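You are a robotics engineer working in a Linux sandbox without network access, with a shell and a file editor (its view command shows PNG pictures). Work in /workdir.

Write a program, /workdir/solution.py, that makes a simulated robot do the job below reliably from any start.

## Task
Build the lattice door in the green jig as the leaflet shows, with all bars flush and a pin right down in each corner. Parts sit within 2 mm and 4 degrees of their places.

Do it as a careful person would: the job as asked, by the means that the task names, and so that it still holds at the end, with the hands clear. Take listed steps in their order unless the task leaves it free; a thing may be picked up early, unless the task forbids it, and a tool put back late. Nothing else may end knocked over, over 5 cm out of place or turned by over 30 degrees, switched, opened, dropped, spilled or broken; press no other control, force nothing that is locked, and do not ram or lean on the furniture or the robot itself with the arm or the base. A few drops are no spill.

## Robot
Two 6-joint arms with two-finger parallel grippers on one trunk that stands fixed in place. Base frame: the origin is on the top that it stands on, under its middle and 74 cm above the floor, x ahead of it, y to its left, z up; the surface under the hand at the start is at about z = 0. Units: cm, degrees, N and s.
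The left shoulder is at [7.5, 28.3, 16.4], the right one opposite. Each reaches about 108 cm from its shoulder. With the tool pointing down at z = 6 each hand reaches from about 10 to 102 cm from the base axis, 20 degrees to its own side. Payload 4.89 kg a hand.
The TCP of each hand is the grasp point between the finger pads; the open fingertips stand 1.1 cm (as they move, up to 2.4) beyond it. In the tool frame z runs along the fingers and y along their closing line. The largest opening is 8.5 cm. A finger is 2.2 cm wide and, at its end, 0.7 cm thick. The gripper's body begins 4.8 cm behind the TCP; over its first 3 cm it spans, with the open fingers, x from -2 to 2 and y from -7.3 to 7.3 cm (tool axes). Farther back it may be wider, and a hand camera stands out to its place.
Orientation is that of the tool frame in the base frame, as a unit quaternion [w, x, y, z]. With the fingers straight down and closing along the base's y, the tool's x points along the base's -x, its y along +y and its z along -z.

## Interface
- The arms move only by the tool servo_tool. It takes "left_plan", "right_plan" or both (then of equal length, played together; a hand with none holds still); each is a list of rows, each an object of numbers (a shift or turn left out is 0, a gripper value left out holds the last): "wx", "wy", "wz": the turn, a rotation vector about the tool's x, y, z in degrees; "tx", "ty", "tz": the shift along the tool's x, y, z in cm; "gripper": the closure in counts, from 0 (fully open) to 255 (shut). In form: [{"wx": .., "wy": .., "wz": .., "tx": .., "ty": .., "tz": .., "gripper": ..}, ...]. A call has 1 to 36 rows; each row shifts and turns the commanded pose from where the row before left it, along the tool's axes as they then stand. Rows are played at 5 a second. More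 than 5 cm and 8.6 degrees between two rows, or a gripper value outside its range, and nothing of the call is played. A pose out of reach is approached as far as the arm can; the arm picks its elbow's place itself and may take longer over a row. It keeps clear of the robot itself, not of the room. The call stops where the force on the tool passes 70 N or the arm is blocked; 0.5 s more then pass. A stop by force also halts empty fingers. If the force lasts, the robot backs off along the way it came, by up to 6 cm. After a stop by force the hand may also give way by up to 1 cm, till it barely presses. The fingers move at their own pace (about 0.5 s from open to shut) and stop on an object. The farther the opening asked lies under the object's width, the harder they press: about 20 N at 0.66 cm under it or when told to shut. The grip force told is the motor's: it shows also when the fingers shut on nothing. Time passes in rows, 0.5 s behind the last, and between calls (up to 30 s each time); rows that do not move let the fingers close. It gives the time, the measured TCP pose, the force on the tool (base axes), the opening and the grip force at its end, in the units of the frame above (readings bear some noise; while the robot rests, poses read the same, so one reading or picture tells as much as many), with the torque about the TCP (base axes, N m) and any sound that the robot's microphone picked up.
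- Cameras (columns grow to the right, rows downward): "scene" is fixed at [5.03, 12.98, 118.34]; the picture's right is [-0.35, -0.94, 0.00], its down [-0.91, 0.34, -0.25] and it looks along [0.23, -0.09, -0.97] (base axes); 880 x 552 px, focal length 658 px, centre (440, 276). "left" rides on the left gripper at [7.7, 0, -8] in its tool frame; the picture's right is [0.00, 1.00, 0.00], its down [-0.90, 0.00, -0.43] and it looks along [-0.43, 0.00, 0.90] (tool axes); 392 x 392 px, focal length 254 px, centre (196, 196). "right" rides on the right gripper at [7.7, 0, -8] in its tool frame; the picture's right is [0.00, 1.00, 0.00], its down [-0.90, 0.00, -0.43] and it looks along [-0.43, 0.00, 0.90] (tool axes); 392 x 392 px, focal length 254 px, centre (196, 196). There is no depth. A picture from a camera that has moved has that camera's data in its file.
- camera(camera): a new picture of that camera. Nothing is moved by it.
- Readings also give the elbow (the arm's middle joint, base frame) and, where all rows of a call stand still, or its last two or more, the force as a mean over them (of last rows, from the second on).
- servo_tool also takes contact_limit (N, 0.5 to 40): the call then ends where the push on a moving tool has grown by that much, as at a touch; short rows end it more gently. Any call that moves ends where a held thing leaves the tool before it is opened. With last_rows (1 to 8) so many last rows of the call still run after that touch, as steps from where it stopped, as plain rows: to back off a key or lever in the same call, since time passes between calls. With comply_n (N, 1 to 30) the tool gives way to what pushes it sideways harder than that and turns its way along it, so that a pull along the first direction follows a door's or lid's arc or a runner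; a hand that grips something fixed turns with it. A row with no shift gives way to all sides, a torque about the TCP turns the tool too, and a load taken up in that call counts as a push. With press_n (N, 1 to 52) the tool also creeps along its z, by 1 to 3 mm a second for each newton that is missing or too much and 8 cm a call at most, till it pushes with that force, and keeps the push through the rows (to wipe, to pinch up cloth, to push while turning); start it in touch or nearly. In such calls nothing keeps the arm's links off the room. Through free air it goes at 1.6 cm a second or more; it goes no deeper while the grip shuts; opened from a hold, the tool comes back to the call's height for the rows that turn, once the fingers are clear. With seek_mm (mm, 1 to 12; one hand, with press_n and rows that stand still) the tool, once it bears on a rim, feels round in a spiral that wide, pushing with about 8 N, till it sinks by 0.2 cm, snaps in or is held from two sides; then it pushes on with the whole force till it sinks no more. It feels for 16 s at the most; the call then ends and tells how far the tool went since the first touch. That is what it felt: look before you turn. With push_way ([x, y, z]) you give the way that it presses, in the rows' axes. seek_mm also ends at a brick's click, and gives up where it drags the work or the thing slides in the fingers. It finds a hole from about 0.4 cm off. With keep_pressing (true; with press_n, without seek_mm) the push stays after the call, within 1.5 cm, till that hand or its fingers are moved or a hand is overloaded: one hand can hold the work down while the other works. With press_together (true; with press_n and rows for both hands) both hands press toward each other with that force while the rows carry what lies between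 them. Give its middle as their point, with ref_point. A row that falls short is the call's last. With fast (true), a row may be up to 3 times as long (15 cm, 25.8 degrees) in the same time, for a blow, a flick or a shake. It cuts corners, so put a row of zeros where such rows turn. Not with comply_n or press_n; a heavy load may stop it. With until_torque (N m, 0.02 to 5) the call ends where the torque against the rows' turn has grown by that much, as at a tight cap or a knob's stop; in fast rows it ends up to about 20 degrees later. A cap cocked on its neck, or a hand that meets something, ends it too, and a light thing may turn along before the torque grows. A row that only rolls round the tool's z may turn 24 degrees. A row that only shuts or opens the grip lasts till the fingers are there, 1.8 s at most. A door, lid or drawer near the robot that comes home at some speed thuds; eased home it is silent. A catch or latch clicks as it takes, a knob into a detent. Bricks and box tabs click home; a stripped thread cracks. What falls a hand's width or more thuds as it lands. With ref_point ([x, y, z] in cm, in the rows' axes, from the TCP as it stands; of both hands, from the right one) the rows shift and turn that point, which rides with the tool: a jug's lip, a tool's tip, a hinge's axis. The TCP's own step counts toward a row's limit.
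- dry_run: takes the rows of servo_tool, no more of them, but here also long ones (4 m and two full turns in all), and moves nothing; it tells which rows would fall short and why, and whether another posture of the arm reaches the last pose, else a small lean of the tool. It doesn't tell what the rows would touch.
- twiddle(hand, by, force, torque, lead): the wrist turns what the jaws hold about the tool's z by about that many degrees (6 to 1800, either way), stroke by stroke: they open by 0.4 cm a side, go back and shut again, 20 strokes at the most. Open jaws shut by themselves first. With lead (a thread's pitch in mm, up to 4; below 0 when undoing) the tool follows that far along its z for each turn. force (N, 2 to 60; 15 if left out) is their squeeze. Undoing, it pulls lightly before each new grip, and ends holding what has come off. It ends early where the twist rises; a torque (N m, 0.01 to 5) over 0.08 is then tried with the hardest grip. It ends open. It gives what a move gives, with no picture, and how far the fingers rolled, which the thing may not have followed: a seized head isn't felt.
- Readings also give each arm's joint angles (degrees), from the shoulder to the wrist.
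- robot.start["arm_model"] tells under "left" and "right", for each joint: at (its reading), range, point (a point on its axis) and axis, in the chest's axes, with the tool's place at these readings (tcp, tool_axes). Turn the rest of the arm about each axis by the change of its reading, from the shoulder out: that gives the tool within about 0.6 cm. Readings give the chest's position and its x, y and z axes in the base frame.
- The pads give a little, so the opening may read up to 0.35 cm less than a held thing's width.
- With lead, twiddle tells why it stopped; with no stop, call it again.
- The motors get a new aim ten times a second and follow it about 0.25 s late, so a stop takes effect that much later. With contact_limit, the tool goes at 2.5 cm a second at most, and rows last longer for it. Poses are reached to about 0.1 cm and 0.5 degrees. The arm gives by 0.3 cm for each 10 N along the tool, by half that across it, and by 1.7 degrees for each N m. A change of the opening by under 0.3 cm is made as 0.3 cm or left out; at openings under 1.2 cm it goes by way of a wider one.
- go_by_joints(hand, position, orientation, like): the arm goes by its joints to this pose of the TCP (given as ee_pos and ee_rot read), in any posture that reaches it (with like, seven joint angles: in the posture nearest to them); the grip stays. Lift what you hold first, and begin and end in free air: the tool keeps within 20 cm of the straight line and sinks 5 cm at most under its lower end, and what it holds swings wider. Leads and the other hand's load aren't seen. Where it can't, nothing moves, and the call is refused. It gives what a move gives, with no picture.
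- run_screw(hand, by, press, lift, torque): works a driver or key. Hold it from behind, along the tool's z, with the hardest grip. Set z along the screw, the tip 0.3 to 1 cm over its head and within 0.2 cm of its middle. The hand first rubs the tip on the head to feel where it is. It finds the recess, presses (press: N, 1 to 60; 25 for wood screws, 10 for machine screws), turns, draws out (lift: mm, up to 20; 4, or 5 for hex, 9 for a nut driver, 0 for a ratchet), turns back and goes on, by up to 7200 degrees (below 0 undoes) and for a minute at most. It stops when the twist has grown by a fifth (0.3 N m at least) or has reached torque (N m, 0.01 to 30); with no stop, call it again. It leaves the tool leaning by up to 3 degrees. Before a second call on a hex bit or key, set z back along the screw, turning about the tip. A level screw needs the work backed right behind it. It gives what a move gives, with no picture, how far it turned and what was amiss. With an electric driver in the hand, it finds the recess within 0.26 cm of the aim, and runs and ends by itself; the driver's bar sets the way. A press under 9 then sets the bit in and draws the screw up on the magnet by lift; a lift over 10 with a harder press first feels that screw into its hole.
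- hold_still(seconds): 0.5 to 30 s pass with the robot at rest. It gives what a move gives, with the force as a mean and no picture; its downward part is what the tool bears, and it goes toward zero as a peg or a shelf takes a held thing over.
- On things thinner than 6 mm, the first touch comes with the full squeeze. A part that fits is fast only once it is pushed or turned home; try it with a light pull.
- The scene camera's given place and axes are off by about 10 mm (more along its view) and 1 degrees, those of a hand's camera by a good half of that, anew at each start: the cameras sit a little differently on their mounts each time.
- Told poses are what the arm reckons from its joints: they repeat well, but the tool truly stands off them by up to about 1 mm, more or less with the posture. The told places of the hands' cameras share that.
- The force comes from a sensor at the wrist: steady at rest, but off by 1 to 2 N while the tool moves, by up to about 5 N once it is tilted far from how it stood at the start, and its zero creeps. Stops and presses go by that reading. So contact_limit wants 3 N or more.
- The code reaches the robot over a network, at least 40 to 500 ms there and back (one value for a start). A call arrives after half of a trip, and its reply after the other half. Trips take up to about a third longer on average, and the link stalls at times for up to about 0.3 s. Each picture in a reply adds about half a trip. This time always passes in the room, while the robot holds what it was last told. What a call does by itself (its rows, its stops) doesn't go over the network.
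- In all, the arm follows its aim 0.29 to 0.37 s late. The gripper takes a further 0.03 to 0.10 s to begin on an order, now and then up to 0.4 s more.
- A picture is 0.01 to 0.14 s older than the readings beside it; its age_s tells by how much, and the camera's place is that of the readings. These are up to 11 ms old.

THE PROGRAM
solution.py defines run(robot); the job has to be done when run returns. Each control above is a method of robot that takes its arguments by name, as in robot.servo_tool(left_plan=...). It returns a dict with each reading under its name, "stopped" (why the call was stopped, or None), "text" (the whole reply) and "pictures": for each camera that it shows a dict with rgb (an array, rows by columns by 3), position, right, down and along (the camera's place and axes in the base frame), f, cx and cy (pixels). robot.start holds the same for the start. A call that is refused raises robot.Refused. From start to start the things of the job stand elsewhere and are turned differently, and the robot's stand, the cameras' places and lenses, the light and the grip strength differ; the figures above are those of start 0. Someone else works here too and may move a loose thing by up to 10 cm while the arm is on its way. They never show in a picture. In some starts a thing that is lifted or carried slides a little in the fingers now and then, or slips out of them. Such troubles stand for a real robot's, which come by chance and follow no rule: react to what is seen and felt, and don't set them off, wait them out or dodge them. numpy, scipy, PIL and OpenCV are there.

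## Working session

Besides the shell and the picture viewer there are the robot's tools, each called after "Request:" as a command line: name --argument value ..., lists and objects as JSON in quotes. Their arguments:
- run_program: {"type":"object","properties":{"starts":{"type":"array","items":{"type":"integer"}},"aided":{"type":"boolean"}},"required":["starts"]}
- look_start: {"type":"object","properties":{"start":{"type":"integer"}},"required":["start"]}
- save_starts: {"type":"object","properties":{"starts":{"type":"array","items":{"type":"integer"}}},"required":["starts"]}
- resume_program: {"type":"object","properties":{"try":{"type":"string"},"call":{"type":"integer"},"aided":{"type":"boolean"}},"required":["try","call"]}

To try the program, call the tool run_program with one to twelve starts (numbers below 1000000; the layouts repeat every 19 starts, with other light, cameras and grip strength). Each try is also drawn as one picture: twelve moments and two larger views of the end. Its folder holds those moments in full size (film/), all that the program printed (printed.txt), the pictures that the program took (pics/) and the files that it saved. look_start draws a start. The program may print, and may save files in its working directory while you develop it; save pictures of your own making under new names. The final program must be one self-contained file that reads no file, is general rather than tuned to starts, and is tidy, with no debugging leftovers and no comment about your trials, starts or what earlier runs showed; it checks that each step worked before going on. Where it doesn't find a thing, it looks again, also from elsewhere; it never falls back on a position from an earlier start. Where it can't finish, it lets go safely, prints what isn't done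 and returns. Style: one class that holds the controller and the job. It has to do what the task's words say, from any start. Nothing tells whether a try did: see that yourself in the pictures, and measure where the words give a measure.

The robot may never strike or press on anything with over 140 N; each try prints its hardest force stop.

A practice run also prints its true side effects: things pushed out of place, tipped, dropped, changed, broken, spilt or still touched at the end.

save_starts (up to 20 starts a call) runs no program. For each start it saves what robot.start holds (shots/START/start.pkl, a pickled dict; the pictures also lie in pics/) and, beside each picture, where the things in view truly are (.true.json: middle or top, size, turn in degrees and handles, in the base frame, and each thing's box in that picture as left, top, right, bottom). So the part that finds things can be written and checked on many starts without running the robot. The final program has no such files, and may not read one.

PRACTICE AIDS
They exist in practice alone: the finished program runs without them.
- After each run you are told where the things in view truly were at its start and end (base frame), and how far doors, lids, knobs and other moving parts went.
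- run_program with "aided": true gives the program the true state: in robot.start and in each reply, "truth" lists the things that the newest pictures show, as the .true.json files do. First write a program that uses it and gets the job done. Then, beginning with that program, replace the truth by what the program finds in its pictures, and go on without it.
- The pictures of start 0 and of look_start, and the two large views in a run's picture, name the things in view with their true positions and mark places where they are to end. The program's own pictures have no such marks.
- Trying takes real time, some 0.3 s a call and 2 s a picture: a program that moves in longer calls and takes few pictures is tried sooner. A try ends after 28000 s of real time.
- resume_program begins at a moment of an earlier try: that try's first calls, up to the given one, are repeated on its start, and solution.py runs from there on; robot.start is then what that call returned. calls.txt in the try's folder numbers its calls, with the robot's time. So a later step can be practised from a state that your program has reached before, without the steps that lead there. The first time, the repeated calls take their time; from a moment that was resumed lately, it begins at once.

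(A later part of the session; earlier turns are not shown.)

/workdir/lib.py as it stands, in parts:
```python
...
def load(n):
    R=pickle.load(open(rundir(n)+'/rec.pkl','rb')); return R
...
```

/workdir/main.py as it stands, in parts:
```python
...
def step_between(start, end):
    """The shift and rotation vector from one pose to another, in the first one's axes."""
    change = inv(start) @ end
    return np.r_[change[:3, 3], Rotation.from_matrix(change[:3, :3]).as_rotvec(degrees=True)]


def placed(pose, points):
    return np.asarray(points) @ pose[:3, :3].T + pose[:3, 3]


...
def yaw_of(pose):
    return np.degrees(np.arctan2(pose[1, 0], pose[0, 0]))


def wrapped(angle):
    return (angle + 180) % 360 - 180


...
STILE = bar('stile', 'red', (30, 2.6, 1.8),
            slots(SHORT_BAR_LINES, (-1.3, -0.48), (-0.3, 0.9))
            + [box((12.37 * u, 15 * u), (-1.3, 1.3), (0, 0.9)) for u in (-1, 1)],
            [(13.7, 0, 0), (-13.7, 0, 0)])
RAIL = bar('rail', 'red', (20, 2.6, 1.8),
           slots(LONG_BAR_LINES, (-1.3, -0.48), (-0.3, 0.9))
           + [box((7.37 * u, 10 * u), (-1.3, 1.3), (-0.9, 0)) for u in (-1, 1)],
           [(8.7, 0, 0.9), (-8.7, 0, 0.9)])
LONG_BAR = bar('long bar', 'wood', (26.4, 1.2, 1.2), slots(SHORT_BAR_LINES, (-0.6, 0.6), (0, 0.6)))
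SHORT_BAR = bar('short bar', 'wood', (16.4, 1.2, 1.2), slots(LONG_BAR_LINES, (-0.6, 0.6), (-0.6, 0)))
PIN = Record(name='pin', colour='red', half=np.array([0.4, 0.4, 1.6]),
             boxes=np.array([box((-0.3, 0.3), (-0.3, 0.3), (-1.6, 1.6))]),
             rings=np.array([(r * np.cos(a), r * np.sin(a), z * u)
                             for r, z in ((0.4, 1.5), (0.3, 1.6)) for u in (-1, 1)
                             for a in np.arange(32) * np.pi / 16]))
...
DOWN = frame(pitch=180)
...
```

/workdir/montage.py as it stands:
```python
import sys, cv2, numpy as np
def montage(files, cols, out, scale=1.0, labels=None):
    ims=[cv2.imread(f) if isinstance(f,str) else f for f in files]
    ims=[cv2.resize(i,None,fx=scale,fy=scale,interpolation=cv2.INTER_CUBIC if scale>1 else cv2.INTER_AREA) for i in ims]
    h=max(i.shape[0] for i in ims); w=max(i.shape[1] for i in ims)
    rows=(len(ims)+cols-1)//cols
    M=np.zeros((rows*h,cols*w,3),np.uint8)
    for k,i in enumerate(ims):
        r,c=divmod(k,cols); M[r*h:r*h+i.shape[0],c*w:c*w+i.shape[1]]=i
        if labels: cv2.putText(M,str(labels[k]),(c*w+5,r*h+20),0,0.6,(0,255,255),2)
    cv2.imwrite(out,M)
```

```bash
cd /workdir; cat > seg.sh <<'E'
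#!/bin/bash
sed -n "$3,$4p" runs/$1_start$2/log.txt | sed 's/ T=\[[^]]*\]//; s/STOPPED stopped in \(row [0-9]*\)[^:]*: the force on the tool changed.*/TOUCH \1/' | cut -c1-${5:-175}
E
chmod +x seg.sh; ./seg.sh 011 2 292 410
```

```text
  #200 l[13]  t=339 p=[29.55, 39.59, 15.27] F=[0.2, -1.3, 1.0] w=8.52/0.1  
  #201 shot 54
    leads [(0.83, 27.4, 39.8, -6), (0.82, 25.4, 34.6, 0)]
    seen [27.474 39.795  0.595 -0.001 -0.003 -5.144] 0.9548135661128638
  #202 dry every row is in reach
    grasp 1.5239860770238645 [-0.413  0.    -2.135  0.    10.     0.   ]
  #203 l[3]  t=342 p=[28.69, 39.71, 7.31] F=[0.0, -0.7, 1.0] w=1.89/0.1  
  #204 shot 55
    late look [-0.026  0.012 -0.001 -0.    -0.031 -0.009] 0.7124829982315097
  #205 l[5] {'contact_limit': 6} t=345 p=[27.86, 39.77, 2.74] F=[-0.2, -0.9, 0.8] w=1.89/0.0  
    at grasp [ 0.001 -0.003 -0.011  0.007  0.256 -0.088]
  #206 l[1]  t=346 p=[27.86, 39.77, 2.75] F=[-0.1, -0.64, 1.08] w=1.21/20.9  
  #207 l[14]  t=350 p=[33.85, -0.37, 8.17] F=[0.1, 0.3, 0.2] w=1.21/21.2  
  #208 shot 56
    in hand [-0.096  0.055 -0.    -0.003 -0.    -0.608] [ 0.39   0.019 -0.501  0.001 -6.361 -0.198] [-17.7   3.5] 0.16 [ -0.   0. 180.] 4.0
  #209 l[9] {'contact_limit': 7} t=353 p=[33.81, -0.3, 5.12] F=[0.4, 0.1, 1.9] w=1.21/20.9 TOUCH row 9
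    down [ 0.011  0.021  0.082  0.184  0.137 -0.102] 0
  #210 l[2]  t=354 p=[33.81, -0.31, 6.26] F=[0.3, 0.7, 0.2] w=1.96/0.1  
  #211 l[1]  t=356 p=[33.81, -0.3, 6.26] F=[0.44, 0.59, 0.44] w=0.0/15.0  
  #212 l[1] {'contact_limit': 10} t=357 p=[33.83, 0.26, 6.18] F=[-0.7, -2.9, 7.9] w=0.0/11.7  
  #213 l[5] {'press_n': 10} t=358 p=[33.83, 0.27, 6.18] F=[-0.94, -3.22, 9.92] w=0.0/11.0  
    top 0.5538726738217639
  #214 l[6]  t=360 p=[34.56, 3.72, 24.12] F=[0.4, 0.4, 0.4] w=8.52/0.1  
  #215 shot 57
  #216 l[16]  t=364 p=[30.33, -1.15, 24.37] F=[0.3, -0.8, 0.2] w=8.52/0.0  
  #217 shot 58
    leads [(0.95, 33.8, 0.0, -90), (0.61, 48.8, -6.6, -90), (0.38, 20.0, -37.0, -90), (0.37, 29.0, -28.4, 4), (0.3, 17.4, -36.6, 88), (0.23, 18.8, -35.8, 84), (0.21, 21.2, -37
    leads [(0.92, 34.6, 1.2, -90), (0.45, 48.8, -5.4, -88)]
  #218 l[14]  t=369 p=[33.8, -2.12, 15.6] F=[0.3, 0.9, 1.2] w=8.52/0.1  
  #219 shot 59
    leads [(0.94, 33.8, 0.6, -90), (0.56, 48.8, -6.6, -90)]
    seen [ 33.908   0.927   0.6     0.      0.    -89.801] 0.10018283978104589
  #220 l[12]  t=374 p=[26.49, 0.62, 15.98] F=[-0.1, 0.0, 0.0] w=8.52/0.0  
  #221 shot 60
    propped [ 33.884   1.048   0.599  -0.      0.001 -90.018] 0.13658039124808707
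    propped [33.878  0.698  2.997  1.258 -2.808 90.237] 0.9252003846565882
    propped [ 49.052  -6.169   0.496 -84.339 -84.746  58.83 ] 0.39457315790916475
  #222 dry every row is in reach
    grasp 1.1423988531594587 [  -0.     -0.     -1.98   -0.     -0.   -180.  ]
  #223 l[12]  t=387 p=[33.76, 0.52, 7.96] F=[-0.4, -0.2, 0.3] w=1.84/0.1  
  #224 shot 61
    late look [-0.022 -0.015 -0.008 -0.002  0.015 -0.011] 0.8280426202442988
  #225 l[3] {'contact_limit': 6} t=390 p=[33.82, 0.6, 4.99] F=[-0.1, -0.5, 0.2] w=1.84/0.1  
    at grasp [ 0.013 -0.039 -0.024 -0.3    0.186 -0.408]
  #226 l[1]  t=391 p=[33.82, 0.6, 5.0] F=[-0.22, -0.25, 0.42] w=1.21/21.2  
  #227 l[3]  t=392 p=[33.86, 0.04, 8.06] F=[0.5, -0.6, -0.3] w=1.21/20.8  
  #228 shot 62
    in hand [-0.007 -0.04   0.003  0.006  0.003 -0.079] [ 0.025 -0.061  0.284  0.005  2.18   0.095] [22.7 18.8] 0.72 [0. 0. 0.] 24.5
  #229 l[9] {'contact_limit': 7} t=396 p=[33.82, 0.07, 4.36] F=[0.0, -0.1, 3.4] w=1.21/20.7  
    down [ 0.015 -0.047 -0.051 -0.074 -0.053 -0.201] 0
  #230 l[3]  t=397 p=[33.78, 0.09, 5.81] F=[0.3, -0.6, -0.6] w=1.92/0.0  
  #231 l[1]  t=398 p=[33.78, 0.09, 5.8] F=[0.21, -0.38, -0.68] w=0.0/15.1  
  #232 l[1] {'contact_limit': 10} t=399 p=[33.81, -0.03, 5.7] F=[0.2, -0.4, -0.3] w=0.0/15.0  
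  #233 l[5] {'press_n': 10} t=401 p=[33.8, -0.0, 5.41] F=[-1.64, 1.08, 8.21] w=0.0/10.9  
    top -5.0027817271924846e-05
== done long bar at call 233 (real 1377 s, cpu 56 s)
  #234 l[7]  t=403 p=[48.8, -8.57, 15.19] F=[0.0, 1.0, 0.9] w=8.48/0.1  
  #235 shot 63
    leads [(0.48, 48.8, 3.2, -90)]
    seen [  48.657    3.281    0.598 -126.206 -128.341   -0.004] 0.5
  #236 l[12]  t=408 p=[41.55, 3.26, 16.0] F=[0.2, -0.2, -0.1] w=8.48/0.1  
  #237 shot 64
    propped [  48.651    3.284    0.592 -126.153 -128.381   -0.01 ] 0.06602369876412202
    propped [48.653  3.285  0.573 69.181 70.449 69.681] 0.0
  #238 l[9]  t=416 p=[27.53, 34.6, 15.65] F=[0.2, -0.9, 0.9] w=8.48/0.0  
  #239 shot 65
    leads [(0.85, 25.4, 34.6, 0)]
    seen [25.335 34.614  0.594  0.001  0.004  0.74 ] 0.9216358562310537
  #240 dry every row is in reach
    grasp 1.5793022653938937 [-0.413  0.    -2.135  0.    10.     0.   ]
  #241 l[3]  t=420 p=[26.49, 34.69, 7.31] F=[0.1, -1.1, 1.0] w=1.92/0.1  
  #242 shot 66
    late look [-0.024  0.008 -0.003  0.    -0.023  0.013] 0.6417246212058507
  #243 l[5] {'contact_limit': 6} t=423 p=[25.69, 34.57, 2.73] F=[0.0, -0.9, 0.6] w=1.92/0.0  
    at grasp [ 0.035 -0.058  0.002 -0.299  0.23   0.037]
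  #244 l[1]  t=424 p=[25.69, 34.57, 2.74] F=[-0.11, -0.81, 0.48] w=1.21/21.0  
  #245 l[15]  t=428 p=[26.33, -0.36, 8.26] F=[0.1, 0.3, 0.3] w=1.21/21.2  
  #246 shot 67
    in hand [ 0.044  0.052 -0.    -0.002 -0.001 -0.641] [ 0.399  0.013 -0.546  0.006 -6.717 -0.207] [-19.1   2. ] 0.42 [ -0.   0. 180.] 1.6
  #247 l[9] {'contact_limit': 7} t=431 p=[26.18, -0.19, 5.08] F=[0.4, 0.2, 1.8] w=1.21/20.9 TOUCH row 9
    down [-0.095 -0.033  0.002 -0.212  0.206 -0.053] 0
  #248 l[2]  t=432 p=[26.2, -0.2, 6.23] F=[-0.2, 0.5, 0.2] w=1.92/0.0  
  #249 l[1]  t=433 p=[26.2, -0.19, 6.23] F=[0.19, 0.24, 0.21] w=0.0/15.2  
  #250 l[1] {'contact_limit': 10} t=435 p=[26.1, 0.38, 5.89] F=[0.5, 0.7, 1.3] w=0.0/15.2 STOPPED stopped in row 1 (left hand): the force on the tool passed its limit at 70 N 
  #251 l[5] {'press_n': 10} t=436 p=[26.1, 0.38, 5.88] F=[-0.73, 3.14, 9.12] w=0.0/10.8  
    top 0.25254061349013845
  #252 l[6]  t=438 p=[27.38, 3.55, 24.16] F=[0.2, -0.3, -0.2] w=8.52/0.0  
  #253 shot 68
  #254 l[16]  t=442 p=[22.59, -0.8, 24.34] F=[0.1, -0.7, 0.6] w=8.52/0.0  
  #255 shot 69
    leads [(0.94, 26.0, 0.0, -90), (0.53, 20.2, -37.2, -90), (0.45, 17.8, -36.6, -90), (0.37, 37.2, -27.8, 4), (0.35, 49.0, -6.6, -88), (0.29, 19.0, -36.6, 84), (0.24, 16.6, -
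    leads [(0.85, 26.8, 1.2, -90), (0.5, 48.8, -6.6, -90)]
  #256 l[13]  t=447 p=[26.02, -2.04, 15.59] F=[0.2, 0.6, 1.0] w=8.52/0.0  
  #257 shot 70
    leads [(0.94, 26.2, 1.2, -90)]
    seen [26.143  1.558  0.601 -0.002  0.002 90.558] 0.17835946004216868
  #258 l[12]  t=452 p=[18.84, 1.24, 15.99] F=[-0.2, 0.2, 0.2] w=8.52/0.1  
  #259 shot 71
    propped [ 26.224   1.559   0.599   0.003   0.004 -89.967] 0.14849130773722544
    propped [26.193  0.846  2.73   2.919 -3.267 90.256] 0.8989364403471547
  #260 dry every row is in reach
    grasp 1.0639785903482455 [  -0.     -0.     -1.98   -0.     -0.   -180.  ]
  #261 l[12]  t=461 p=[26.14, 0.51, 7.64] F=[-0.5, -0.2, 0.6] w=1.89/0.1  
  #262 shot 72
    late look [ 0.002 -0.001 -0.003  0.002  0.002  0.003] 0.8573489651483085
  #263 l[4] {'contact_limit': 6} t=463 p=[26.19, 0.73, 4.73] F=[0.0, -0.3, 0.5] w=1.84/0.1  
    at grasp [ 0.019  0.003 -0.026  0.145  0.199 -0.183]
  #264 l[1]  t=464 p=[26.19, 0.73, 4.73] F=[0.21, -0.41, 0.5] w=1.21/20.7  
  #265 l[3]  t=466 p=[26.19, -0.01, 7.98] F=[0.1, 0.4, -0.1] w=1.21/20.4  
  #266 shot 73
    in hand [ 0.004 -0.037 -0.001  0.     0.001 -0.055] [ 0.03  -0.054  0.234  0.002  1.954  0.082] [23.8 16.7] 0.74 [   0.   -0. -180.] 31.0
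  #267 l[9] {'contact_limit': 7} t=469 p=[26.21, 0.07, 4.38] F=[-0.1, 0.3, 2.9] w=1.21/20.7  
    down [ 0.02  -0.034 -0.026 -0.08   0.444  0.147] 0
  #268 l[3]  t=471 p=[26.19, 0.09, 6.0] F=[0.1, -0.7, 0.2] w=1.92/0.1  
  #269 l[1]  t=472 p=[26.19, 0.09, 5.99] F=[-0.07, -0.73, 0.19] w=0.0/14.9  
  #270 l[1] {'contact_limit': 10} t=473 p=[26.2, 0.07, 5.58] F=[-0.2, -0.6, 0.3] w=0.0/15.5  
  #271 l[5] {'press_n': 10} t=474 p=[26.2, 0.08, 5.38] F=[-1.31, 1.42, 8.51] w=0.0/11.0  
    top -0.030074109934807858
== done long bar at call 271 (real 1671 s, cpu 75 s)
```

```bash
cd /workdir; cat >> lib.py <<'E'
NAMES={'stile':'long frame stile','rail':'short frame rail','long bar':'long lattice bar','short bar':'short lattice bar','pin':'corner pin'}
SH={s.name:s for s in (STILE,RAIL,LONG_BAR,SHORT_BAR,PIN)}
def truth_near(s,name,p):
    c=[t for t in s['truth'] or [] if t['name']==NAMES[name]]
    return min(c,key=lambda t:norm(np.array(t.get('centre') or t.get('middle'))-p)) if c else None
E
cat > t4.py <<'E'
exec(open('lib.py').read())
R=load((11,2)); print(R['shots'][56]['truth'][0])
for st in (0,1,2,4,5,7,8,9,11,12,14,16):
    R=load((11,st))
    for i,s in enumerate(R['shots']):
        if s['load']:
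            n,h=s['load']; p=s['tool']@h; t=truth_near(s,n,p[:3,3])
            if t is None: print(st,i,n,'not seen'); continue
            d=placed(inv(p),t['centre']); tilt=np.degrees(np.arccos(min(1,abs(p[2,2]))))
            dy=wrapped(2*(t['yaw']-yaw_of(p)))/2
            if norm(d)>0.17 or abs(t.get('tilt',0)-tilt)>1.5 or (n!='pin' and abs(dy)>1.2): print(st,i,n,d.round(2),'tilt',t.get('tilt'),round(tilt,1),'dyaw',round(dy,1),'grip',step_between(DOWN,inv(h)).round(1))
E
python t4.py
```

```text
{'name': 'long frame stile', 'centre': [38.7, 0.0, 2.1], 'size': [30.0, 2.6, 1.8], 'yaw': -90.0, 'tilt': 0, 'foot_top_z': [1.2, 3.0]}
0 30 stile [-0.06  0.2   0.01] tilt 45 44.9 dyaw -1.2 grip [ -4.   -1.3   0.  -90.    0.2  -0.2]
1 25 stile [-0.02 -0.01 -0.35] tilt 0 0.3 dyaw -0.1 grip [ 0.   0.  -1.7  0.  -0.3  0. ]
1 34 rail [ 0.05 -0.04 -0.16] tilt 0 0.2 dyaw -0.1 grip [-0.   0.  -1.7  0.  -0.2  0. ]
1 46 pin [-0.04 -0.02 -0.21] tilt 1 0.4 dyaw -28.9 grip [ -0.    0.   -2.8   0.3  -0.1 135. ]
1 63 short bar [-0.03 -0.05 -0.81] tilt 8 0.3 dyaw -0.0 grip [-1.9  0.  -2.   0.   0.   0. ]
1 74 short bar [-0.02 -0.03  0.08] tilt 2 0.3 dyaw -0.0 grip [-1.8  0.  -2.1  0.  -0.   0. ]
2 56 long bar [ 0.05 -0.05 -0.11] tilt 11 0.2 dyaw -0.3 grip [-0.4  0.  -2.2  0.  10.3  0. ]
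2 67 long bar [ 0.01 -0.04 -0.01] tilt 11 0.4 dyaw -0.1 grip [-0.4  0.  -2.1  0.  10.2  0. ]
4 28 stile [ 0.03 -0.   -0.17] tilt 0 0.4 dyaw -0.1 grip [  -0.    -0.    -1.6    0.2    0.  -180. ]
4 66 short bar [ 0.05  0.03 -1.13] tilt 7 0.1 dyaw 0.1 grip [   1.9    0.    -2.    -0.1   -0.  -180. ]
4 80 short bar [ 0.19 -0.01  0.06] tilt 0 0.2 dyaw 0.4 grip [  1.7   0.   -1.9   0.1   0.  180. ]
4 81 short bar [ 0.18 -0.03  0.05] tilt 0 0.2 dyaw -0.4 grip [  1.7   0.   -1.9   0.1   0.  180. ]
4 112 short bar [0.15 0.03 0.1 ] tilt 0 0.3 dyaw 0.2 grip [   1.8    0.    -2.    -0.2   -0.  -179.9]
4 114 short bar [0.16 0.06 0.11] tilt 0 0.3 dyaw 0.2 grip [  1.8   0.   -2.    0.2   0.  180. ]
5 45 pin [ 0.06 -0.04 -0.08] tilt 4 0.2 dyaw 27.0 grip [   0.5    0.1   -2.8   17.4    2.3 -164.2]
7 31 rail [ 0.01 -0.01  0.01] tilt 17 0.5 dyaw -0.0 grip [-0.9  0.  -1.9  0.  24.1  0. ]
8 75 short bar [-0.02 -0.01 -0.1 ] tilt 2 0.4 dyaw 0.3 grip [-1.9  0.  -2.   0.   0.3  0. ]
11 50 pin [ 0.01 -0.01  0.06] tilt 2 0.3 dyaw -76.2 grip [ -0.1   0.   -2.8   0.7  -0.1 165. ]
11 64 long bar [-0.01  0.06 -0.05] tilt 90 0.2 dyaw 0.1 grip [ 1.9 -0.  -1.9  0.   0.2 -0.3]
11 73 short bar [-0.01  0.01 -0.14] tilt 90 0.4 dyaw 0.1 grip [ -2.   -0.   -2.   -0.1   0.2 180. ]
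11 74 short bar [ 0.05 -0.03 -0.14] tilt 90 0.5 dyaw -0.2 grip [ -2.   -0.   -2.   -0.1   0.2 180. ]
11 82 short bar [ 0.03  0.02 -0.07] tilt 89 0.0 dyaw 0.0 grip [  2.    0.   -2.   -0.6  -0.2 180. ]
12 28 stile [-0.06 -0.02 -0.02] tilt 11 0.5 dyaw 0.2 grip [-0.5  0.  -1.9  0.   9.6  0. ]
```

```bash
cd /workdir; cat > t4.py <<'E'
exec(open('lib.py').read())
for st in (0,1,2,4,5,7,8,9,11,12,14,16):
    R=load((11,st))
    for i,s in enumerate(R['shots']):
        if s['load']:
            n,h=s['load']; p=s['tool']@h; t=truth_near(s,n,p[:3,3]); g=inv(h)
            if abs(g[0,2])>0.05 and n!='pin': print(st,i,n,t,step_between(DOWN,g).round(1))
ims=[load((11,a))['shots'][b]['rgb'][:,:,::-1].copy() for a,b in ((2,55),(2,56),(12,28),(7,31),(1,63),(4,66))]
montage(ims,3,'view/m.png',1.0,list(range(6)))
E
python t4.py
```

```text
0 34 stile {'name': 'long frame stile', 'centre': [43.7, 10.0, 6.4], 'size': [30.0, 2.6, 1.8], 'yaw': -90.0, 'tilt': 0, 'foot_top_z': [5.5, 7.3]} [   0.5    0.    -1.8   15.5    0.  -179.3]
0 37 rail {'name': 'short frame rail', 'centre': [32.9, 0.0, 9.1], 'size': [20.0, 2.6, 1.8], 'yaw': 0.0, 'tilt': 45, 'foot_top_z': [7.5, 10.6]} [-2.4  0.  -1.9  0.  10.3  0. ]
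1 28 stile {'name': 'long frame stile', 'centre': [43.8, 9.9, 6.3], 'size': [30.0, 2.6, 1.8], 'yaw': -90.0, 'tilt': 0, 'foot_top_z': [5.4, 7.3]} [-0.4  0.  -1.8  0.   9.9  0. ]
1 53 long bar {'name': 'long lattice bar', 'centre': [34.9, 9.9, 5.7], 'size': [26.4, 1.2, 1.2], 'yaw': -90.0, 'tilt': 0, 'foot_top_z': [5.1, 6.3]} [-1.   0.  -2.3  0.  24.   0. ]
2 34 rail {'name': 'short frame rail', 'centre': [29.9, 13.8, 6.2], 'size': [20.0, 2.6, 1.8], 'yaw': 0.0, 'tilt': 0, 'foot_top_z': [5.3, 7.2]} [ 4.4  0.  -1.8  0.  -9.7  0. ]
2 56 long bar {'name': 'long lattice bar', 'centre': [33.8, 0.0, 5.9], 'size': [26.4, 1.2, 1.2], 'yaw': -90.0, 'tilt': 11, 'foot_top_z': [2.9, 9.0]} [-0.4  0.  -2.2  0.  10.3  0. ]
2 67 long bar {'name': 'long lattice bar', 'centre': [26.3, 0.0, 6.1], 'size': [26.4, 1.2, 1.2], 'yaw': -90.0, 'tilt': 11, 'foot_top_z': [2.9, 9.3]} [-0.4  0.  -2.1  0.  10.2  0. ]
4 56 long bar {'name': 'long lattice bar', 'centre': [35.0, -15.1, 6.0], 'size': [26.4, 1.2, 1.2], 'yaw': 90.0, 'tilt': 0, 'foot_top_z': [5.3, 6.6]} [   0.4    0.    -2.1   15.7    0.  -179.3]
7 31 rail {'name': 'short frame rail', 'centre': [29.9, 1.4, 6.3], 'size': [20.0, 2.6, 1.8], 'yaw': -180.0, 'tilt': 17, 'foot_top_z': [2.4, 10.1]} [-0.9  0.  -1.9  0.  24.1  0. ]
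8 31 rail {'name': 'short frame rail', 'centre': [35.1, -3.8, 6.2], 'size': [20.0, 2.6, 1.8], 'yaw': 180.0, 'tilt': 0, 'foot_top_z': [5.3, 7.1]} [   0.4    0.    -1.9   16.1    0.  -179.3]
8 63 short bar {'name': 'short lattice bar', 'centre': [35.1, 5.6, 6.1], 'size': [16.4, 1.2, 1.2], 'yaw': 180.0, 'tilt': 0, 'foot_top_z': [5.5, 6.7]} [   2.3    0.    -2.2   15.3    0.  -179.3]
11 25 stile {'name': 'long frame stile', 'centre': [26.2, 10.0, 6.4], 'size': [30.0, 2.6, 1.8], 'yaw': 90.0, 'tilt': 0, 'foot_top_z': [5.4, 7.3]} [-0.5  0.  -2.1  0.  10.   0. ]
12 28 stile {'name': 'long frame stile', 'centre': [43.6, 10.0, 6.3], 'size': [30.0, 2.6, 1.8], 'yaw': -90.0, 'tilt': 11, 'foot_top_z': [2.5, 10.0]} [-0.5  0.  -1.9  0.   9.6  0. ]
```

View /workdir/view/m.png

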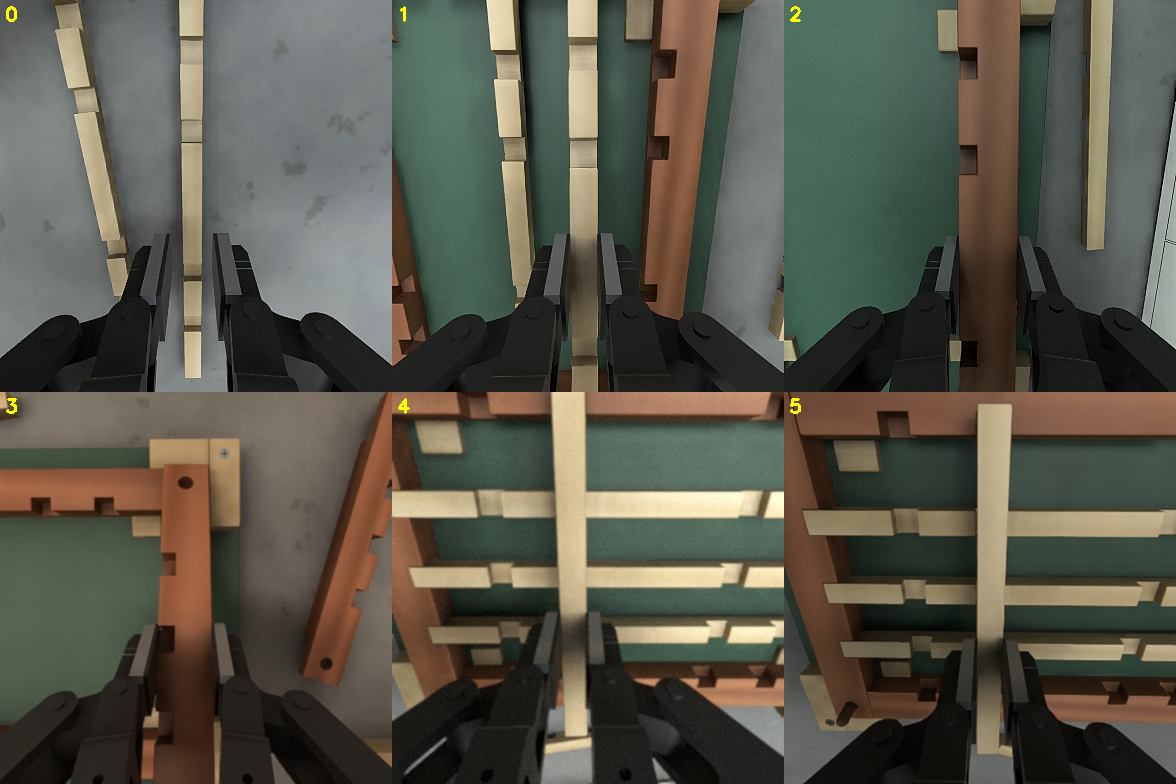

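```bash
cd /workdir; n=$(grep -n 'shot 63$' runs/011_start1/log.txt | cut -d: -f1); ./seg.sh 011 1 $n $((n+16)); echo; n=$(grep -n 'shot 64$' runs/011_start4/log.txt | cut -d: -f1); ./seg.sh 011 4 $((n-6)) $((n+200)) 150 | grep -v 'shot \|dry '
```

```text
  #238 shot 63
    in hand [-0.     0.086 -0.    -0.001 -0.001 -0.525] [-0.    -0.003 -0.809  0.    -4.469 -0.001] [-14.2  -3. ] 0.92 [90.  0.  0.] 0.9
  #239 r[9] {'contact_limit': 7} t=458 p=[37.16, 5.6, 5.72] F=[0.0, 0.0, 1.0] w=1.21/37.6 TOUCH row 9
    down [ 0.084 -0.008  0.626  0.004 -0.133  0.028] 0
  #240 r[13] {'press_n': 7} t=462 p=[37.19, 5.56, 5.09] F=[-0.4, 0.5, 3.9] w=1.21/38.1  
    wiggled [ 0.087 -0.044  0.017 -0.     0.44  -0.087]
  #241 r[2]  t=463 p=[37.19, 5.55, 6.04] F=[0.2, -0.2, 0.5] w=1.89/0.1  
  #242 r[1]  t=465 p=[37.19, 5.55, 6.03] F=[0.07, -0.09, 0.41] w=0.0/30.3  
  #243 r[2] {'contact_limit': 10} t=466 p=[34.34, 5.61, 5.68] F=[0.0, 0.0, 0.3] w=0.0/30.9  
  #244 r[5] {'press_n': 10} t=468 p=[34.34, 5.64, 5.48] F=[-1.97, -1.73, 8.25] w=0.0/27.7  
    top 0.020077591546024287
== done short bar at call 244 (real 1747 s, cpu 58 s)
  #245 r[16]  t=472 p=[51.17, 8.76, 10.15] F=[-0.7, 0.5, 1.4] w=8.52/0.1  
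  #246 shot 64
    leads [(0.95, 51.8, 6.4, -76)]
    seen [ 51.77    6.618   0.599 -75.145  59.23  -59.232] 0.5882442394892374
  #247 r[12]  t=477 p=[55.97, 7.49, 12.08] F=[-0.2, -0.2, 1.0] w=8.52/0.0  

  #248 l[21]  t=427 p=[50.78, 32.95, 57.81] F=[0.2, -0.1, -0.4] w=8.52/0.0  
  #249 r[13]  t=430 p=[43.46, -48.74, 10.54] F=[0.8, -0.2, 1.4] w=8.52/0.0  
    leads [(1.0, 41.2, -48.8, 0), (0.91, 38.2, -54.8, -10), (0.51, 50.0, -63.4, -6), (0.22, 55.8, -65.8, -22)]
    seen [ 41.113 -48.717   0.602   0.523 179.998  -0.001] 0.47368421052631576
  #251 r[12]  t=435 p=[41.29, -53.19, 12.0] F=[0.7, 0.0, 0.1] w=8.52/0.1  
    propped [ 41.115 -48.724   0.565  -0.012  -0.001 179.665] 0.8740994701782862
    propped [ 41.109 -48.714   0.533  -0.012  -0.313 179.662] 0.8680165173485873
    propped [ 38.678 -54.96    0.553   0.159   0.039 -10.046] 0.7562476789717523
    grasp 1.8383872990572871 [   1.9     0.     -1.98   -0.     -0.   -180.  ]
  #254 r[12]  t=445 p=[43.0, -48.71, 7.18] F=[0.6, -0.2, 0.5] w=1.92/0.1  
    late look [-0.003  0.    -0.015 -0.001  0.028 -0.1  ] 0.833394152422746
  #256 r[5] {'contact_limit': 6} t=448 p=[43.0, -48.71, 2.51] F=[0.5, -0.4, 0.7] w=1.92/0.0  
    at grasp [ 0.018  0.029  0.022  0.001 -0.079  0.138]
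  #257 r[1]  t=449 p=[43.0, -48.71, 2.51] F=[0.38, -0.27, 0.96] w=1.2/31.0  
  #258 r[11]  t=452 p=[36.93, -19.37, 7.99] F=[0.5, -0.4, 0.5] w=1.2/31.2  
    in hand [ 0.309 -0.049 -0.001  0.001 -0.003 -0.322] [-0.157 -0.033 -1.119  0.001  6.28   0.03 ] [-14.7  -2.1] 0.0 [  -0.    0. -180.] -2.0
  #260 r[9] {'contact_limit': 7} t=455 p=[37.07, -19.52, 5.5] F=[0.6, -0.7, 2.2] w=0.0/20.7 STOPPED stopped in row 9 (right hand): the held thing left
    down [-0.012  0.084  0.237  0.112 -0.225 -0.105] 0
  #261 r[8]  t=457 p=[34.45, -16.91, 24.48] F=[0.2, -0.5, 0.1] w=8.52/0.0  
  #263 r[16]  t=462 p=[36.13, -23.15, 24.44] F=[0.4, 0.5, 0.6] w=8.52/0.1  
    leads [(0.91, 54.1, -10.9, 66), (0.65, 35.7, -19.7, 0), (0.41, 25.1, -46.5, -90), (0.28, 23.7, -49.3, 76), (0.22, 21.3, -47.1, 58), (0.17, 56.9, -
    leads [(0.65, 34.7, -18.9, 0), (0.24, 54.3, -10.9, 66), (0.19, 55.3, -11.5, 56)]
  #265 r[10]  t=465 p=[38.23, -19.69, 10.54] F=[0.5, -0.7, 1.6] w=8.52/0.0  
    leads [(0.69, 34.9, -19.3, 0)]
    seen [  34.87   -19.236    0.6      0.      -0.    -179.811] 0.498773032492277
  #267 r[12]  t=469 p=[34.89, -23.66, 12.02] F=[0.5, -0.4, 0.5] w=8.52/0.1  
    propped [  34.87   -19.236    0.6      0.001   -0.    -179.808] 0.328910757491746
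    propped [  34.971  -19.355    2.365    0.285    2.016 -179.808] 0.5
  #269 r[21]  t=478 p=[24.36, -51.76, 10.56] F=[0.4, -0.2, 0.4] w=8.52/0.0  
    leads [(0.56, 25.3, -46.1, -90), (0.54, 22.9, -46.1, -90), (0.28, 24.1, -45.9, 78)]
    seen [ 25.312 -46.387   0.6    -0.      0.     89.896] 0.0
  #271 r[7]  t=482 p=[25.16, -41.76, 11.99] F=[0.4, -0.5, 0.6] w=8.52/0.0  
    propped [ 25.311 -46.387   0.6    -0.     -0.    -90.109] 0.0
    propped [ 25.17  -45.986   1.49    3.475  -5.908  90.484] 0.4113042821325153
    propped [ 22.868 -47.219   1.424  13.155   4.573 -90.563] 0.3843141831457615
  #273 r[20]  t=494 p=[55.34, -8.67, 10.55] F=[0.1, -0.4, 1.2] w=8.52/0.0  
    leads [(0.95, 54.2, -11.0, 66), (0.32, 34.0, -19.8, 0), (0.16, 34.2, -18.4, -12)]
    seen [ 54.305 -10.695   0.6   -78.727 -51.901  51.901] 0.4666666666666667
  #275 r[11]  t=498 p=[57.59, -13.72, 12.02] F=[0.1, -0.1, 0.7] w=8.52/0.1  
    propped [ 54.298 -10.706   0.514   0.001  -0.008  66.789] 0.8225488560895124
    propped [ 54.296 -10.711   0.496  -0.899  -0.527  66.827] 0.7827747842607398
    propped [ 34.924 -19.42    2.35   -0.88    0.112  -0.025] 0.5
    grasp 1.8969989396915865 [-1.9   0.   -1.98  0.    0.    0.  ]
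  #278 r[10]  t=506 p=[55.07, -9.01, 7.15] F=[0.4, -0.6, 1.1] w=1.92/0.1  
    late look [-0.009  0.008 -0.007 -0.002 -0.008 -0.015] 0.39703186042606825
  #280 r[5] {'contact_limit': 6} t=509 p=[54.98, -8.99, 2.5] F=[-0.1, -0.1, 1.0] w=1.92/0.1  
    at grasp [ 0.045  0.042 -0.012  0.155  0.395  0.188]
  #281 r[1]  t=511 p=[54.98, -9.0, 2.5] F=[0.09, -0.07, 1.01] w=0.0/24.0  
  #282 r[1]  t=512 p=[54.98, -9.0, 2.5] F=[0.01, -0.06, 0.96] w=1.88/0.0  
  #283 r[3]  t=513 p=[55.08, -9.01, 7.1] F=[0.5, 0.1, 0.2] w=1.88/0.1  
  #284 r[4]  t=515 p=[55.27, -8.34, 10.53] F=[0.1, -0.5, 1.0] w=8.52/0.0  
    leads [(0.98, 55.5, -16.3, 68), (0.26, 34.1, -19.9, 0)]
    seen [  55.467  -16.472    0.603   -0.003   -0.002 -111.397] 0.5331188589334488
  #286 r[9]  t=518 p=[58.14, -19.77, 11.99] F=[0.1, -0.4, 0.9] w=8.52/0.0  
    propped [  55.482  -16.467    0.578   -0.022   -0.017 -111.443] 0.6465691312741956
    propped [  55.484  -16.464    0.563    0.179   -0.509 -111.418] 0.6496902270296643
    propped [ 34.934 -19.457   2.379  -0.079  -0.029   0.104] 0.5
    grasp 1.7976568262091739 [   1.9     0.     -1.98   -0.     -0.   -180.  ]
  #289 r[8]  t=527 p=[56.19, -14.65, 7.21] F=[0.3, -0.4, 0.7] w=1.92/0.1  
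    late look [ 0.003 -0.043 -0.034  0.001  0.021 -0.142] 0.6523271525899569
  #291 r[5] {'contact_limit': 6} t=530 p=[56.1, -14.75, 2.46] F=[0.1, 0.2, 1.2] w=1.92/0.0  
    at grasp [ 0.072  0.014  0.064 -0.097 -0.067 -0.237]
  #292 r[1]  t=531 p=[56.1, -14.75, 2.47] F=[-0.02, -0.01, 1.19] w=1.2/30.9  
  #293 r[12]  t=535 p=[36.8, -19.3, 7.9] F=[0.6, 0.1, 0.6] w=1.2/30.8  
    in hand [-0.17  -0.029  0.001 -0.     0.    -0.022] [-0.012 -0.024  0.069  0.     0.204 -0.049] [-1.3 -0.2] 0.0 [   0.   -0. -180.] -1.5
  #295 r[9] {'contact_limit': 7} t=537 p=[36.72, -19.45, 5.45] F=[0.3, -0.2, 1.5] w=1.2/30.5 TOUCH row 7
    down [-0.069  0.007  1.123 -0.352  0.045  0.066] 0
  #296 r[13] {'press_n': 7} t=541 p=[36.7, -19.39, 5.44] F=[-0.1, 1.3, 6.1] w=1.2/30.8  
    wiggled [-0.048 -0.053  1.113 -0.466  0.045  0.18 ]
  #297 r[13] {'press_n': 7} t=544 p=[36.65, -19.43, 5.44] F=[1.0, 1.2, 6.1] w=1.2/30.2  
    wiggled [ 0.001 -0.027  1.113 -0.467  0.045 -0.278]
  #298 r[13] {'press_n': 7} t=548 p=[36.66, -19.38, 5.44] F=[-1.8, 1.4, 6.4] w=1.2/30.7  
    wiggled [-0.009 -0.071  1.114 -0.581  0.045  0.066]
  #299 r[3]  t=549 p=[36.65, -19.45, 7.66] F=[-0.4, -0.2, 0.3] w=1.2/31.0  
    in hand [ 0.019 -0.     0.    -0.    -0.001  0.011] [ 0.065  0.002  0.034 -0.    -0.042  0.009] [-1.4  0.1] 0.0 [   0.   -0. -180.] 0.5
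  #301 r[9] {'contact_limit': 7} t=552 p=[36.71, -19.47, 5.46] F=[0.4, -0.4, 1.8] w=1.2/30.8 TOUCH row 7
    down [-0.044  0.05   1.13   0.335  0.159  0.076] 0
  #302 r[13] {'press_n': 7} t=555 p=[36.76, -19.45, 5.45] F=[0.8, 0.7, 6.6] w=1.2/31.0  
    wiggled [-0.094  0.026  1.12   0.221  0.159  0.076]
  #303 r[13] {'press_n': 7} t=558 p=[36.66, -19.43, 5.44] F=[0.6, 1.9, 6.1] w=1.2/30.8  
    wiggled [0.006 0.009 1.11  0.106 0.159 0.305]
  #304 r[13] {'press_n': 7} t=562 p=[36.67, -19.36, 5.45] F=[-0.7, 1.9, 6.2] w=1.2/30.6  
    wiggled [-0.004 -0.064  1.12   0.106  0.159  0.191]
  #305 r[3]  t=563 p=[36.65, -19.54, 7.68] F=[0.1, -0.2, 0.5] w=1.2/31.5  
    in hand [ 0.018  0.     0.001 -0.    -0.001 -0.036] [ 0.071  0.004  0.053 -0.    -0.153 -0.031] [1.3 0.4] 0.99 [ -0.   0. 180.] 1.2
  #307 r[9] {'contact_limit': 7} t=566 p=[36.75, -19.42, 5.43] F=[0.1, -0.3, 1.9] w=1.2/30.4 TOUCH row 7
    down [-0.066 -0.029  1.101 -0.238  0.158 -0.303] 0
  #308 r[13] {'press_n': 7} t=569 p=[36.73, -19.39, 5.43] F=[0.4, 1.7, 6.5] w=1.2/30.6  
    wiggled [-0.046 -0.052  1.101 -0.238  0.158 -0.074]
  #309 r[13] {'press_n': 7} t=572 p=[36.69, -19.35, 5.43] F=[-1.0, 1.9, 6.4] w=1.2/30.5  
    wiggled [-0.002 -0.1    1.104 -0.353  0.043 -0.189]
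  #310 r[13] {'press_n': 7} t=576 p=[36.68, -19.36, 5.43] F=[-0.4, 2.0, 5.8] w=1.2/30.9  
    wiggled [ 0.004 -0.082  1.101 -0.238  0.158 -0.074]
  #311 r[3]  t=577 p=[36.7, -19.44, 7.76] F=[-0.2, 0.0, 0.7] w=1.2/30.5  
    in hand [-0.003 -0.     0.001 -0.    -0.001  0.041] [ 0.081  0.004  0.055 -0.    -0.03   0.036] [0.9 0.2] 0.98 [-0. -0.  0.] 0.9
  #313 r[9] {'contact_limit': 7} t=580 p=[36.71, -19.47, 5.44] F=[-0.1, 0.2, 2.3] w=1.2/31.5 TOUCH row 7
    down [-0.029  0.035  1.111 -0.009  0.157 -0.034] 0
  #314 r[13] {'press_n': 7} t=583 p=[36.73, -19.42, 5.43] F=[0.4, 1.1, 6.2] w=1.2/30.8  
    wiggled [-0.049 -0.02   1.102 -0.467  0.157  0.31 ]
  #315 r[13] {'press_n': 7} t=586 p=[36.69, -19.42, 5.46] F=[-0.5, 1.2, 6.6] w=1.2/31.1  
    wiggled [-0.009 -0.013  1.131 -0.238  0.157  0.31 ]
  #316 r[13] {'press_n': 7} t=590 p=[36.67, -19.42, 5.46] F=[0.2, 2.2, 6.2] w=1.2/31.1  
    wiggled [ 0.019 -0.016  1.138 -0.353 -0.072  0.31 ]
  #317 r[3]  t=591 p=[36.69, -19.48, 7.68] F=[0.0, 0.1, 0.4] w=1.2/30.6  
    in hand [-0.047 -0.     0.001 -0.    -0.001 -0.015] [ 0.056  0.004  0.052  0.     0.074 -0.032] [-1.   0.3] 0.0 [ -0.   0. 180.] -1.1
  #319 r[9] {'contact_limit': 7} t=594 p=[36.62, -19.44, 5.46] F=[0.7, -0.1, 2.4] w=1.2/30.6 TOUCH row 7
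    down [ 0.01   0.005  1.129  0.105  0.271 -0.163] 0
  #320 r[13] {'press_n': 7} t=597 p=[36.66, -19.42, 5.45] F=[1.0, 1.2, 6.7] w=1.2/31.1  
    wiggled [-0.03  -0.019  1.119 -0.009  0.271 -0.163]
  #321 r[13] {'press_n': 7} t=601 p=[36.63, -19.34, 5.45] F=[-1.1, 2.0, 6.6] w=1.2/30.3  
    wiggled [ 0.    -0.103  1.119 -0.124  0.271 -0.163]
  #322 r[13] {'press_n': 7} t=604 p=[36.65, -19.34, 5.44] F=[-0.3, 1.6, 6.2] w=1.2/30.8  
    wiggled [-0.024 -0.092  1.106 -0.009  0.385  0.066]
  #323 r[11]  t=607 p=[56.09, -15.06, 7.66] F=[-0.1, -0.2, 1.0] w=1.2/30.5  
  #324 r[14] {'contact_limit': 4} t=610 p=[56.05, -14.92, 2.47] F=[0.2, -0.1, 1.9] w=1.2/30.6  
  #325 r[3]  t=612 p=[56.03, -14.91, 4.11] F=[0.5, -0.4, 0.6] w=1.92/0.2  
  #326 r[17]  t=616 p=[53.45, -12.33, 24.52] F=[0.3, -0.5, 0.7] w=8.52/0.0  
  #328 r[15]  t=620 p=[55.1, -18.45, 24.44] F=[0.0, 0.1, 1.4] w=8.52/0.1  
    leads [(0.95, 55.2, -16.9, 68), (0.48, 34.8, -20.1, 0)]
    leads [(0.94, 55.4, -16.5, 70), (0.39, 34.4, -19.1, 0)]
  #330 r[15]  t=625 p=[32.29, -16.93, 24.38] F=[0.4, -0.4, 1.0] w=8.52/0.1  
  #332 r[15]  t=629 p=[34.13, -22.98, 24.44] F=[0.0, 0.1, 1.1] w=8.52/0.1  
    leads [(0.63, 35.8, -19.8, 0), (0.6, 25.2, -47.8, -90), (0.59, 55.4, -16.4, 68), (0.28, 23.8, -49.4, 76), (0.25, 21.8, -46.8, 62), (0.25, 23.0, -4
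    leads [(0.81, 55.4, -16.8, 68), (0.65, 35.6, -18.8, 0)]
  #334 r[19]  t=634 p=[24.45, -51.83, 10.6] F=[0.2, -0.2, 1.1] w=8.52/0.0  
    leads [(0.57, 25.2, -46.2, -90), (0.55, 22.8, -46.2, -90), (0.29, 24.0, -46.0, 78)]
    seen [ 25.266 -46.373   0.6    -0.     -0.    -89.917] 0.0
  #336 r[7]  t=638 p=[25.2, -41.93, 11.99] F=[0.3, -0.4, 1.1] w=8.52/0.1  
    propped [ 25.263 -46.374   0.601  -0.     -0.001 -89.935] 0.0
    propped [ 25.198 -46.543   0.669   7.357   3.183  90.42 ] 0.22149176398913065
    propped [ 22.851 -46.97    1.117  -0.622 -13.02   88.829] 0.27818771873911224
  #338 r[9]  t=648 p=[23.59, -48.57, 10.54] F=[0.6, -0.9, 1.4] w=8.52/0.0  
    leads [(0.57, 25.2, -46.2, -90), (0.54, 22.8, -46.2, -90), (0.3, 24.0, -46.0, 78), (0.29, 39.2, -56.2, -22), (0.26, 39.4, -55.0, -12), (0.22, 39.0
    seen [ 23.068 -46.442   0.6    -0.     -0.    -89.991] 0.0010718016358332698
  #340 r[13]  t=653 p=[24.83, -42.46, 11.99] F=[-0.1, 0.0, 1.0] w=8.52/0.0  
    propped [ 22.787 -46.442   0.601  -0.      0.001  88.171] 0.10526315789473684
    propped [ 22.839 -46.589   1.007   5.974  -5.9   -89.798] 0.21830674817776405
    propped [ 25.066 -46.758   1.452  -2.616  -2.527  90.033] 0.041684240102767944
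  #342 r[24]  t=666 p=[56.22, -14.45, 10.59] F=[0.0, -0.3, 1.8] w=8.52/0.0  
    leads [(0.95, 55.4, -16.5, 68), (0.16, 35.0, -18.7, -8), (0.15, 35.4, -22.9, 32)]
    seen [  55.408  -16.575    0.599 -148.563 -101.632    0.002] 0.47368421052631576
  #344 r[9]  t=670 p=[58.07, -19.96, 12.07] F=[0.4, -0.2, 0.7] w=8.52/0.0  
    propped [  55.408  -16.585    0.585    0.003   -0.003 -111.254] 0.8748760936885244
    propped [ 55.412 -16.587   0.574  -0.628  -0.424  68.745] 0.8504008914654454
    grasp 1.798301119294327 [   1.9     0.     -1.98   -0.     -0.   -180.  ]
  #347 r[8]  t=677 p=[56.11, -14.86, 7.1] F=[0.7, 0.0, 0.9] w=1.92/0.0  
    late look [ 0.006 -0.017 -0.018  0.002  0.028 -0.089] 0.9509238623273679
  #349 r[5] {'contact_limit': 6} t=680 p=[56.09, -14.81, 2.53] F=[0.4, 0.0, 1.3] w=1.92/0.1  
    at grasp [-0.009 -0.006  0.018  0.059 -0.066 -0.154]
  #350 r[1]  t=681 p=[56.09, -14.81, 2.54] F=[0.2, 0.1, 1.66] w=1.2/30.3  
  #351 r[12]  t=685 p=[36.9, -19.4, 7.97] F=[0.6, -0.2, 0.8] w=1.2/30.5  
    in hand [-0.021 -0.028  0.     0.    -0.001 -0.136] [-0.037 -0.028  0.014  0.    -0.171 -0.124] [ 0.2 -0. ] 0.96 [ -0.   0. 180.] 0.2
  #353 r[9] {'contact_limit': 7} t=687 p=[36.92, -19.44, 5.55] F=[0.7, -0.5, 1.9] w=1.2/30.9 TOUCH row 7
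    down [-0.038  0.018  1.176  0.107  0.046  0.067] 0
  #354 r[13] {'press_n': 7} t=691 p=[36.91, -19.35, 5.55] F=[0.7, 0.8, 6.9] w=1.2/31.1  
    wiggled [-0.028 -0.076  1.176 -0.008  0.045  0.067]
  #355 r[13] {'press_n': 7} t=694 p=[36.89, -19.34, 5.55] F=[-0.5, 2.1, 6.7] w=1.2/30.7  
    wiggled [-0.008 -0.094  1.176 -0.237  0.045  0.067]
  #356 r[13] {'press_n': 7} t=697 p=[36.87, -19.33, 5.55] F=[-0.7, 2.0, 6.4] w=1.2/31.0  
    wiggled [ 0.008 -0.092  1.172 -0.008  0.16   0.181]
  #357 r[3]  t=699 p=[36.85, -19.51, 7.79] F=[0.2, 0.0, 0.5] w=1.2/31.1  
    in hand [ 0.003  0.003  0.    -0.    -0.     0.072] [ 0.077  0.004  0.022 -0.     0.17   0.053] [0.7 0.3] 0.97 [-0. -0.  0.] 0.7
  #359 r[9] {'contact_limit': 7} t=701 p=[36.9, -19.39, 5.55] F=[0.0, -0.5, 2.0] w=1.2/31.0 TOUCH row 7
    down [-0.015 -0.033  1.176  0.221  0.045 -0.091] 0
  #360 r[13] {'press_n': 7} t=705 p=[36.96, -19.37, 5.54] F=[0.8, 1.2, 6.8] w=1.2/30.9  
    wiggled [-0.075 -0.065  1.167 -0.123  0.045 -0.09 ]
  #361 r[13] {'press_n': 7} t=708 p=[36.87, -19.29, 5.53] F=[-0.5, 2.0, 6.7] w=1.2/30.6  
    wiggled [ 0.015 -0.149  1.157 -0.237  0.045 -0.09 ]
  #362 r[13] {'press_n': 7} t=711 p=[36.85, -19.29, 5.53] F=[-0.9, 1.3, 6.2] w=1.2/31.0  
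```

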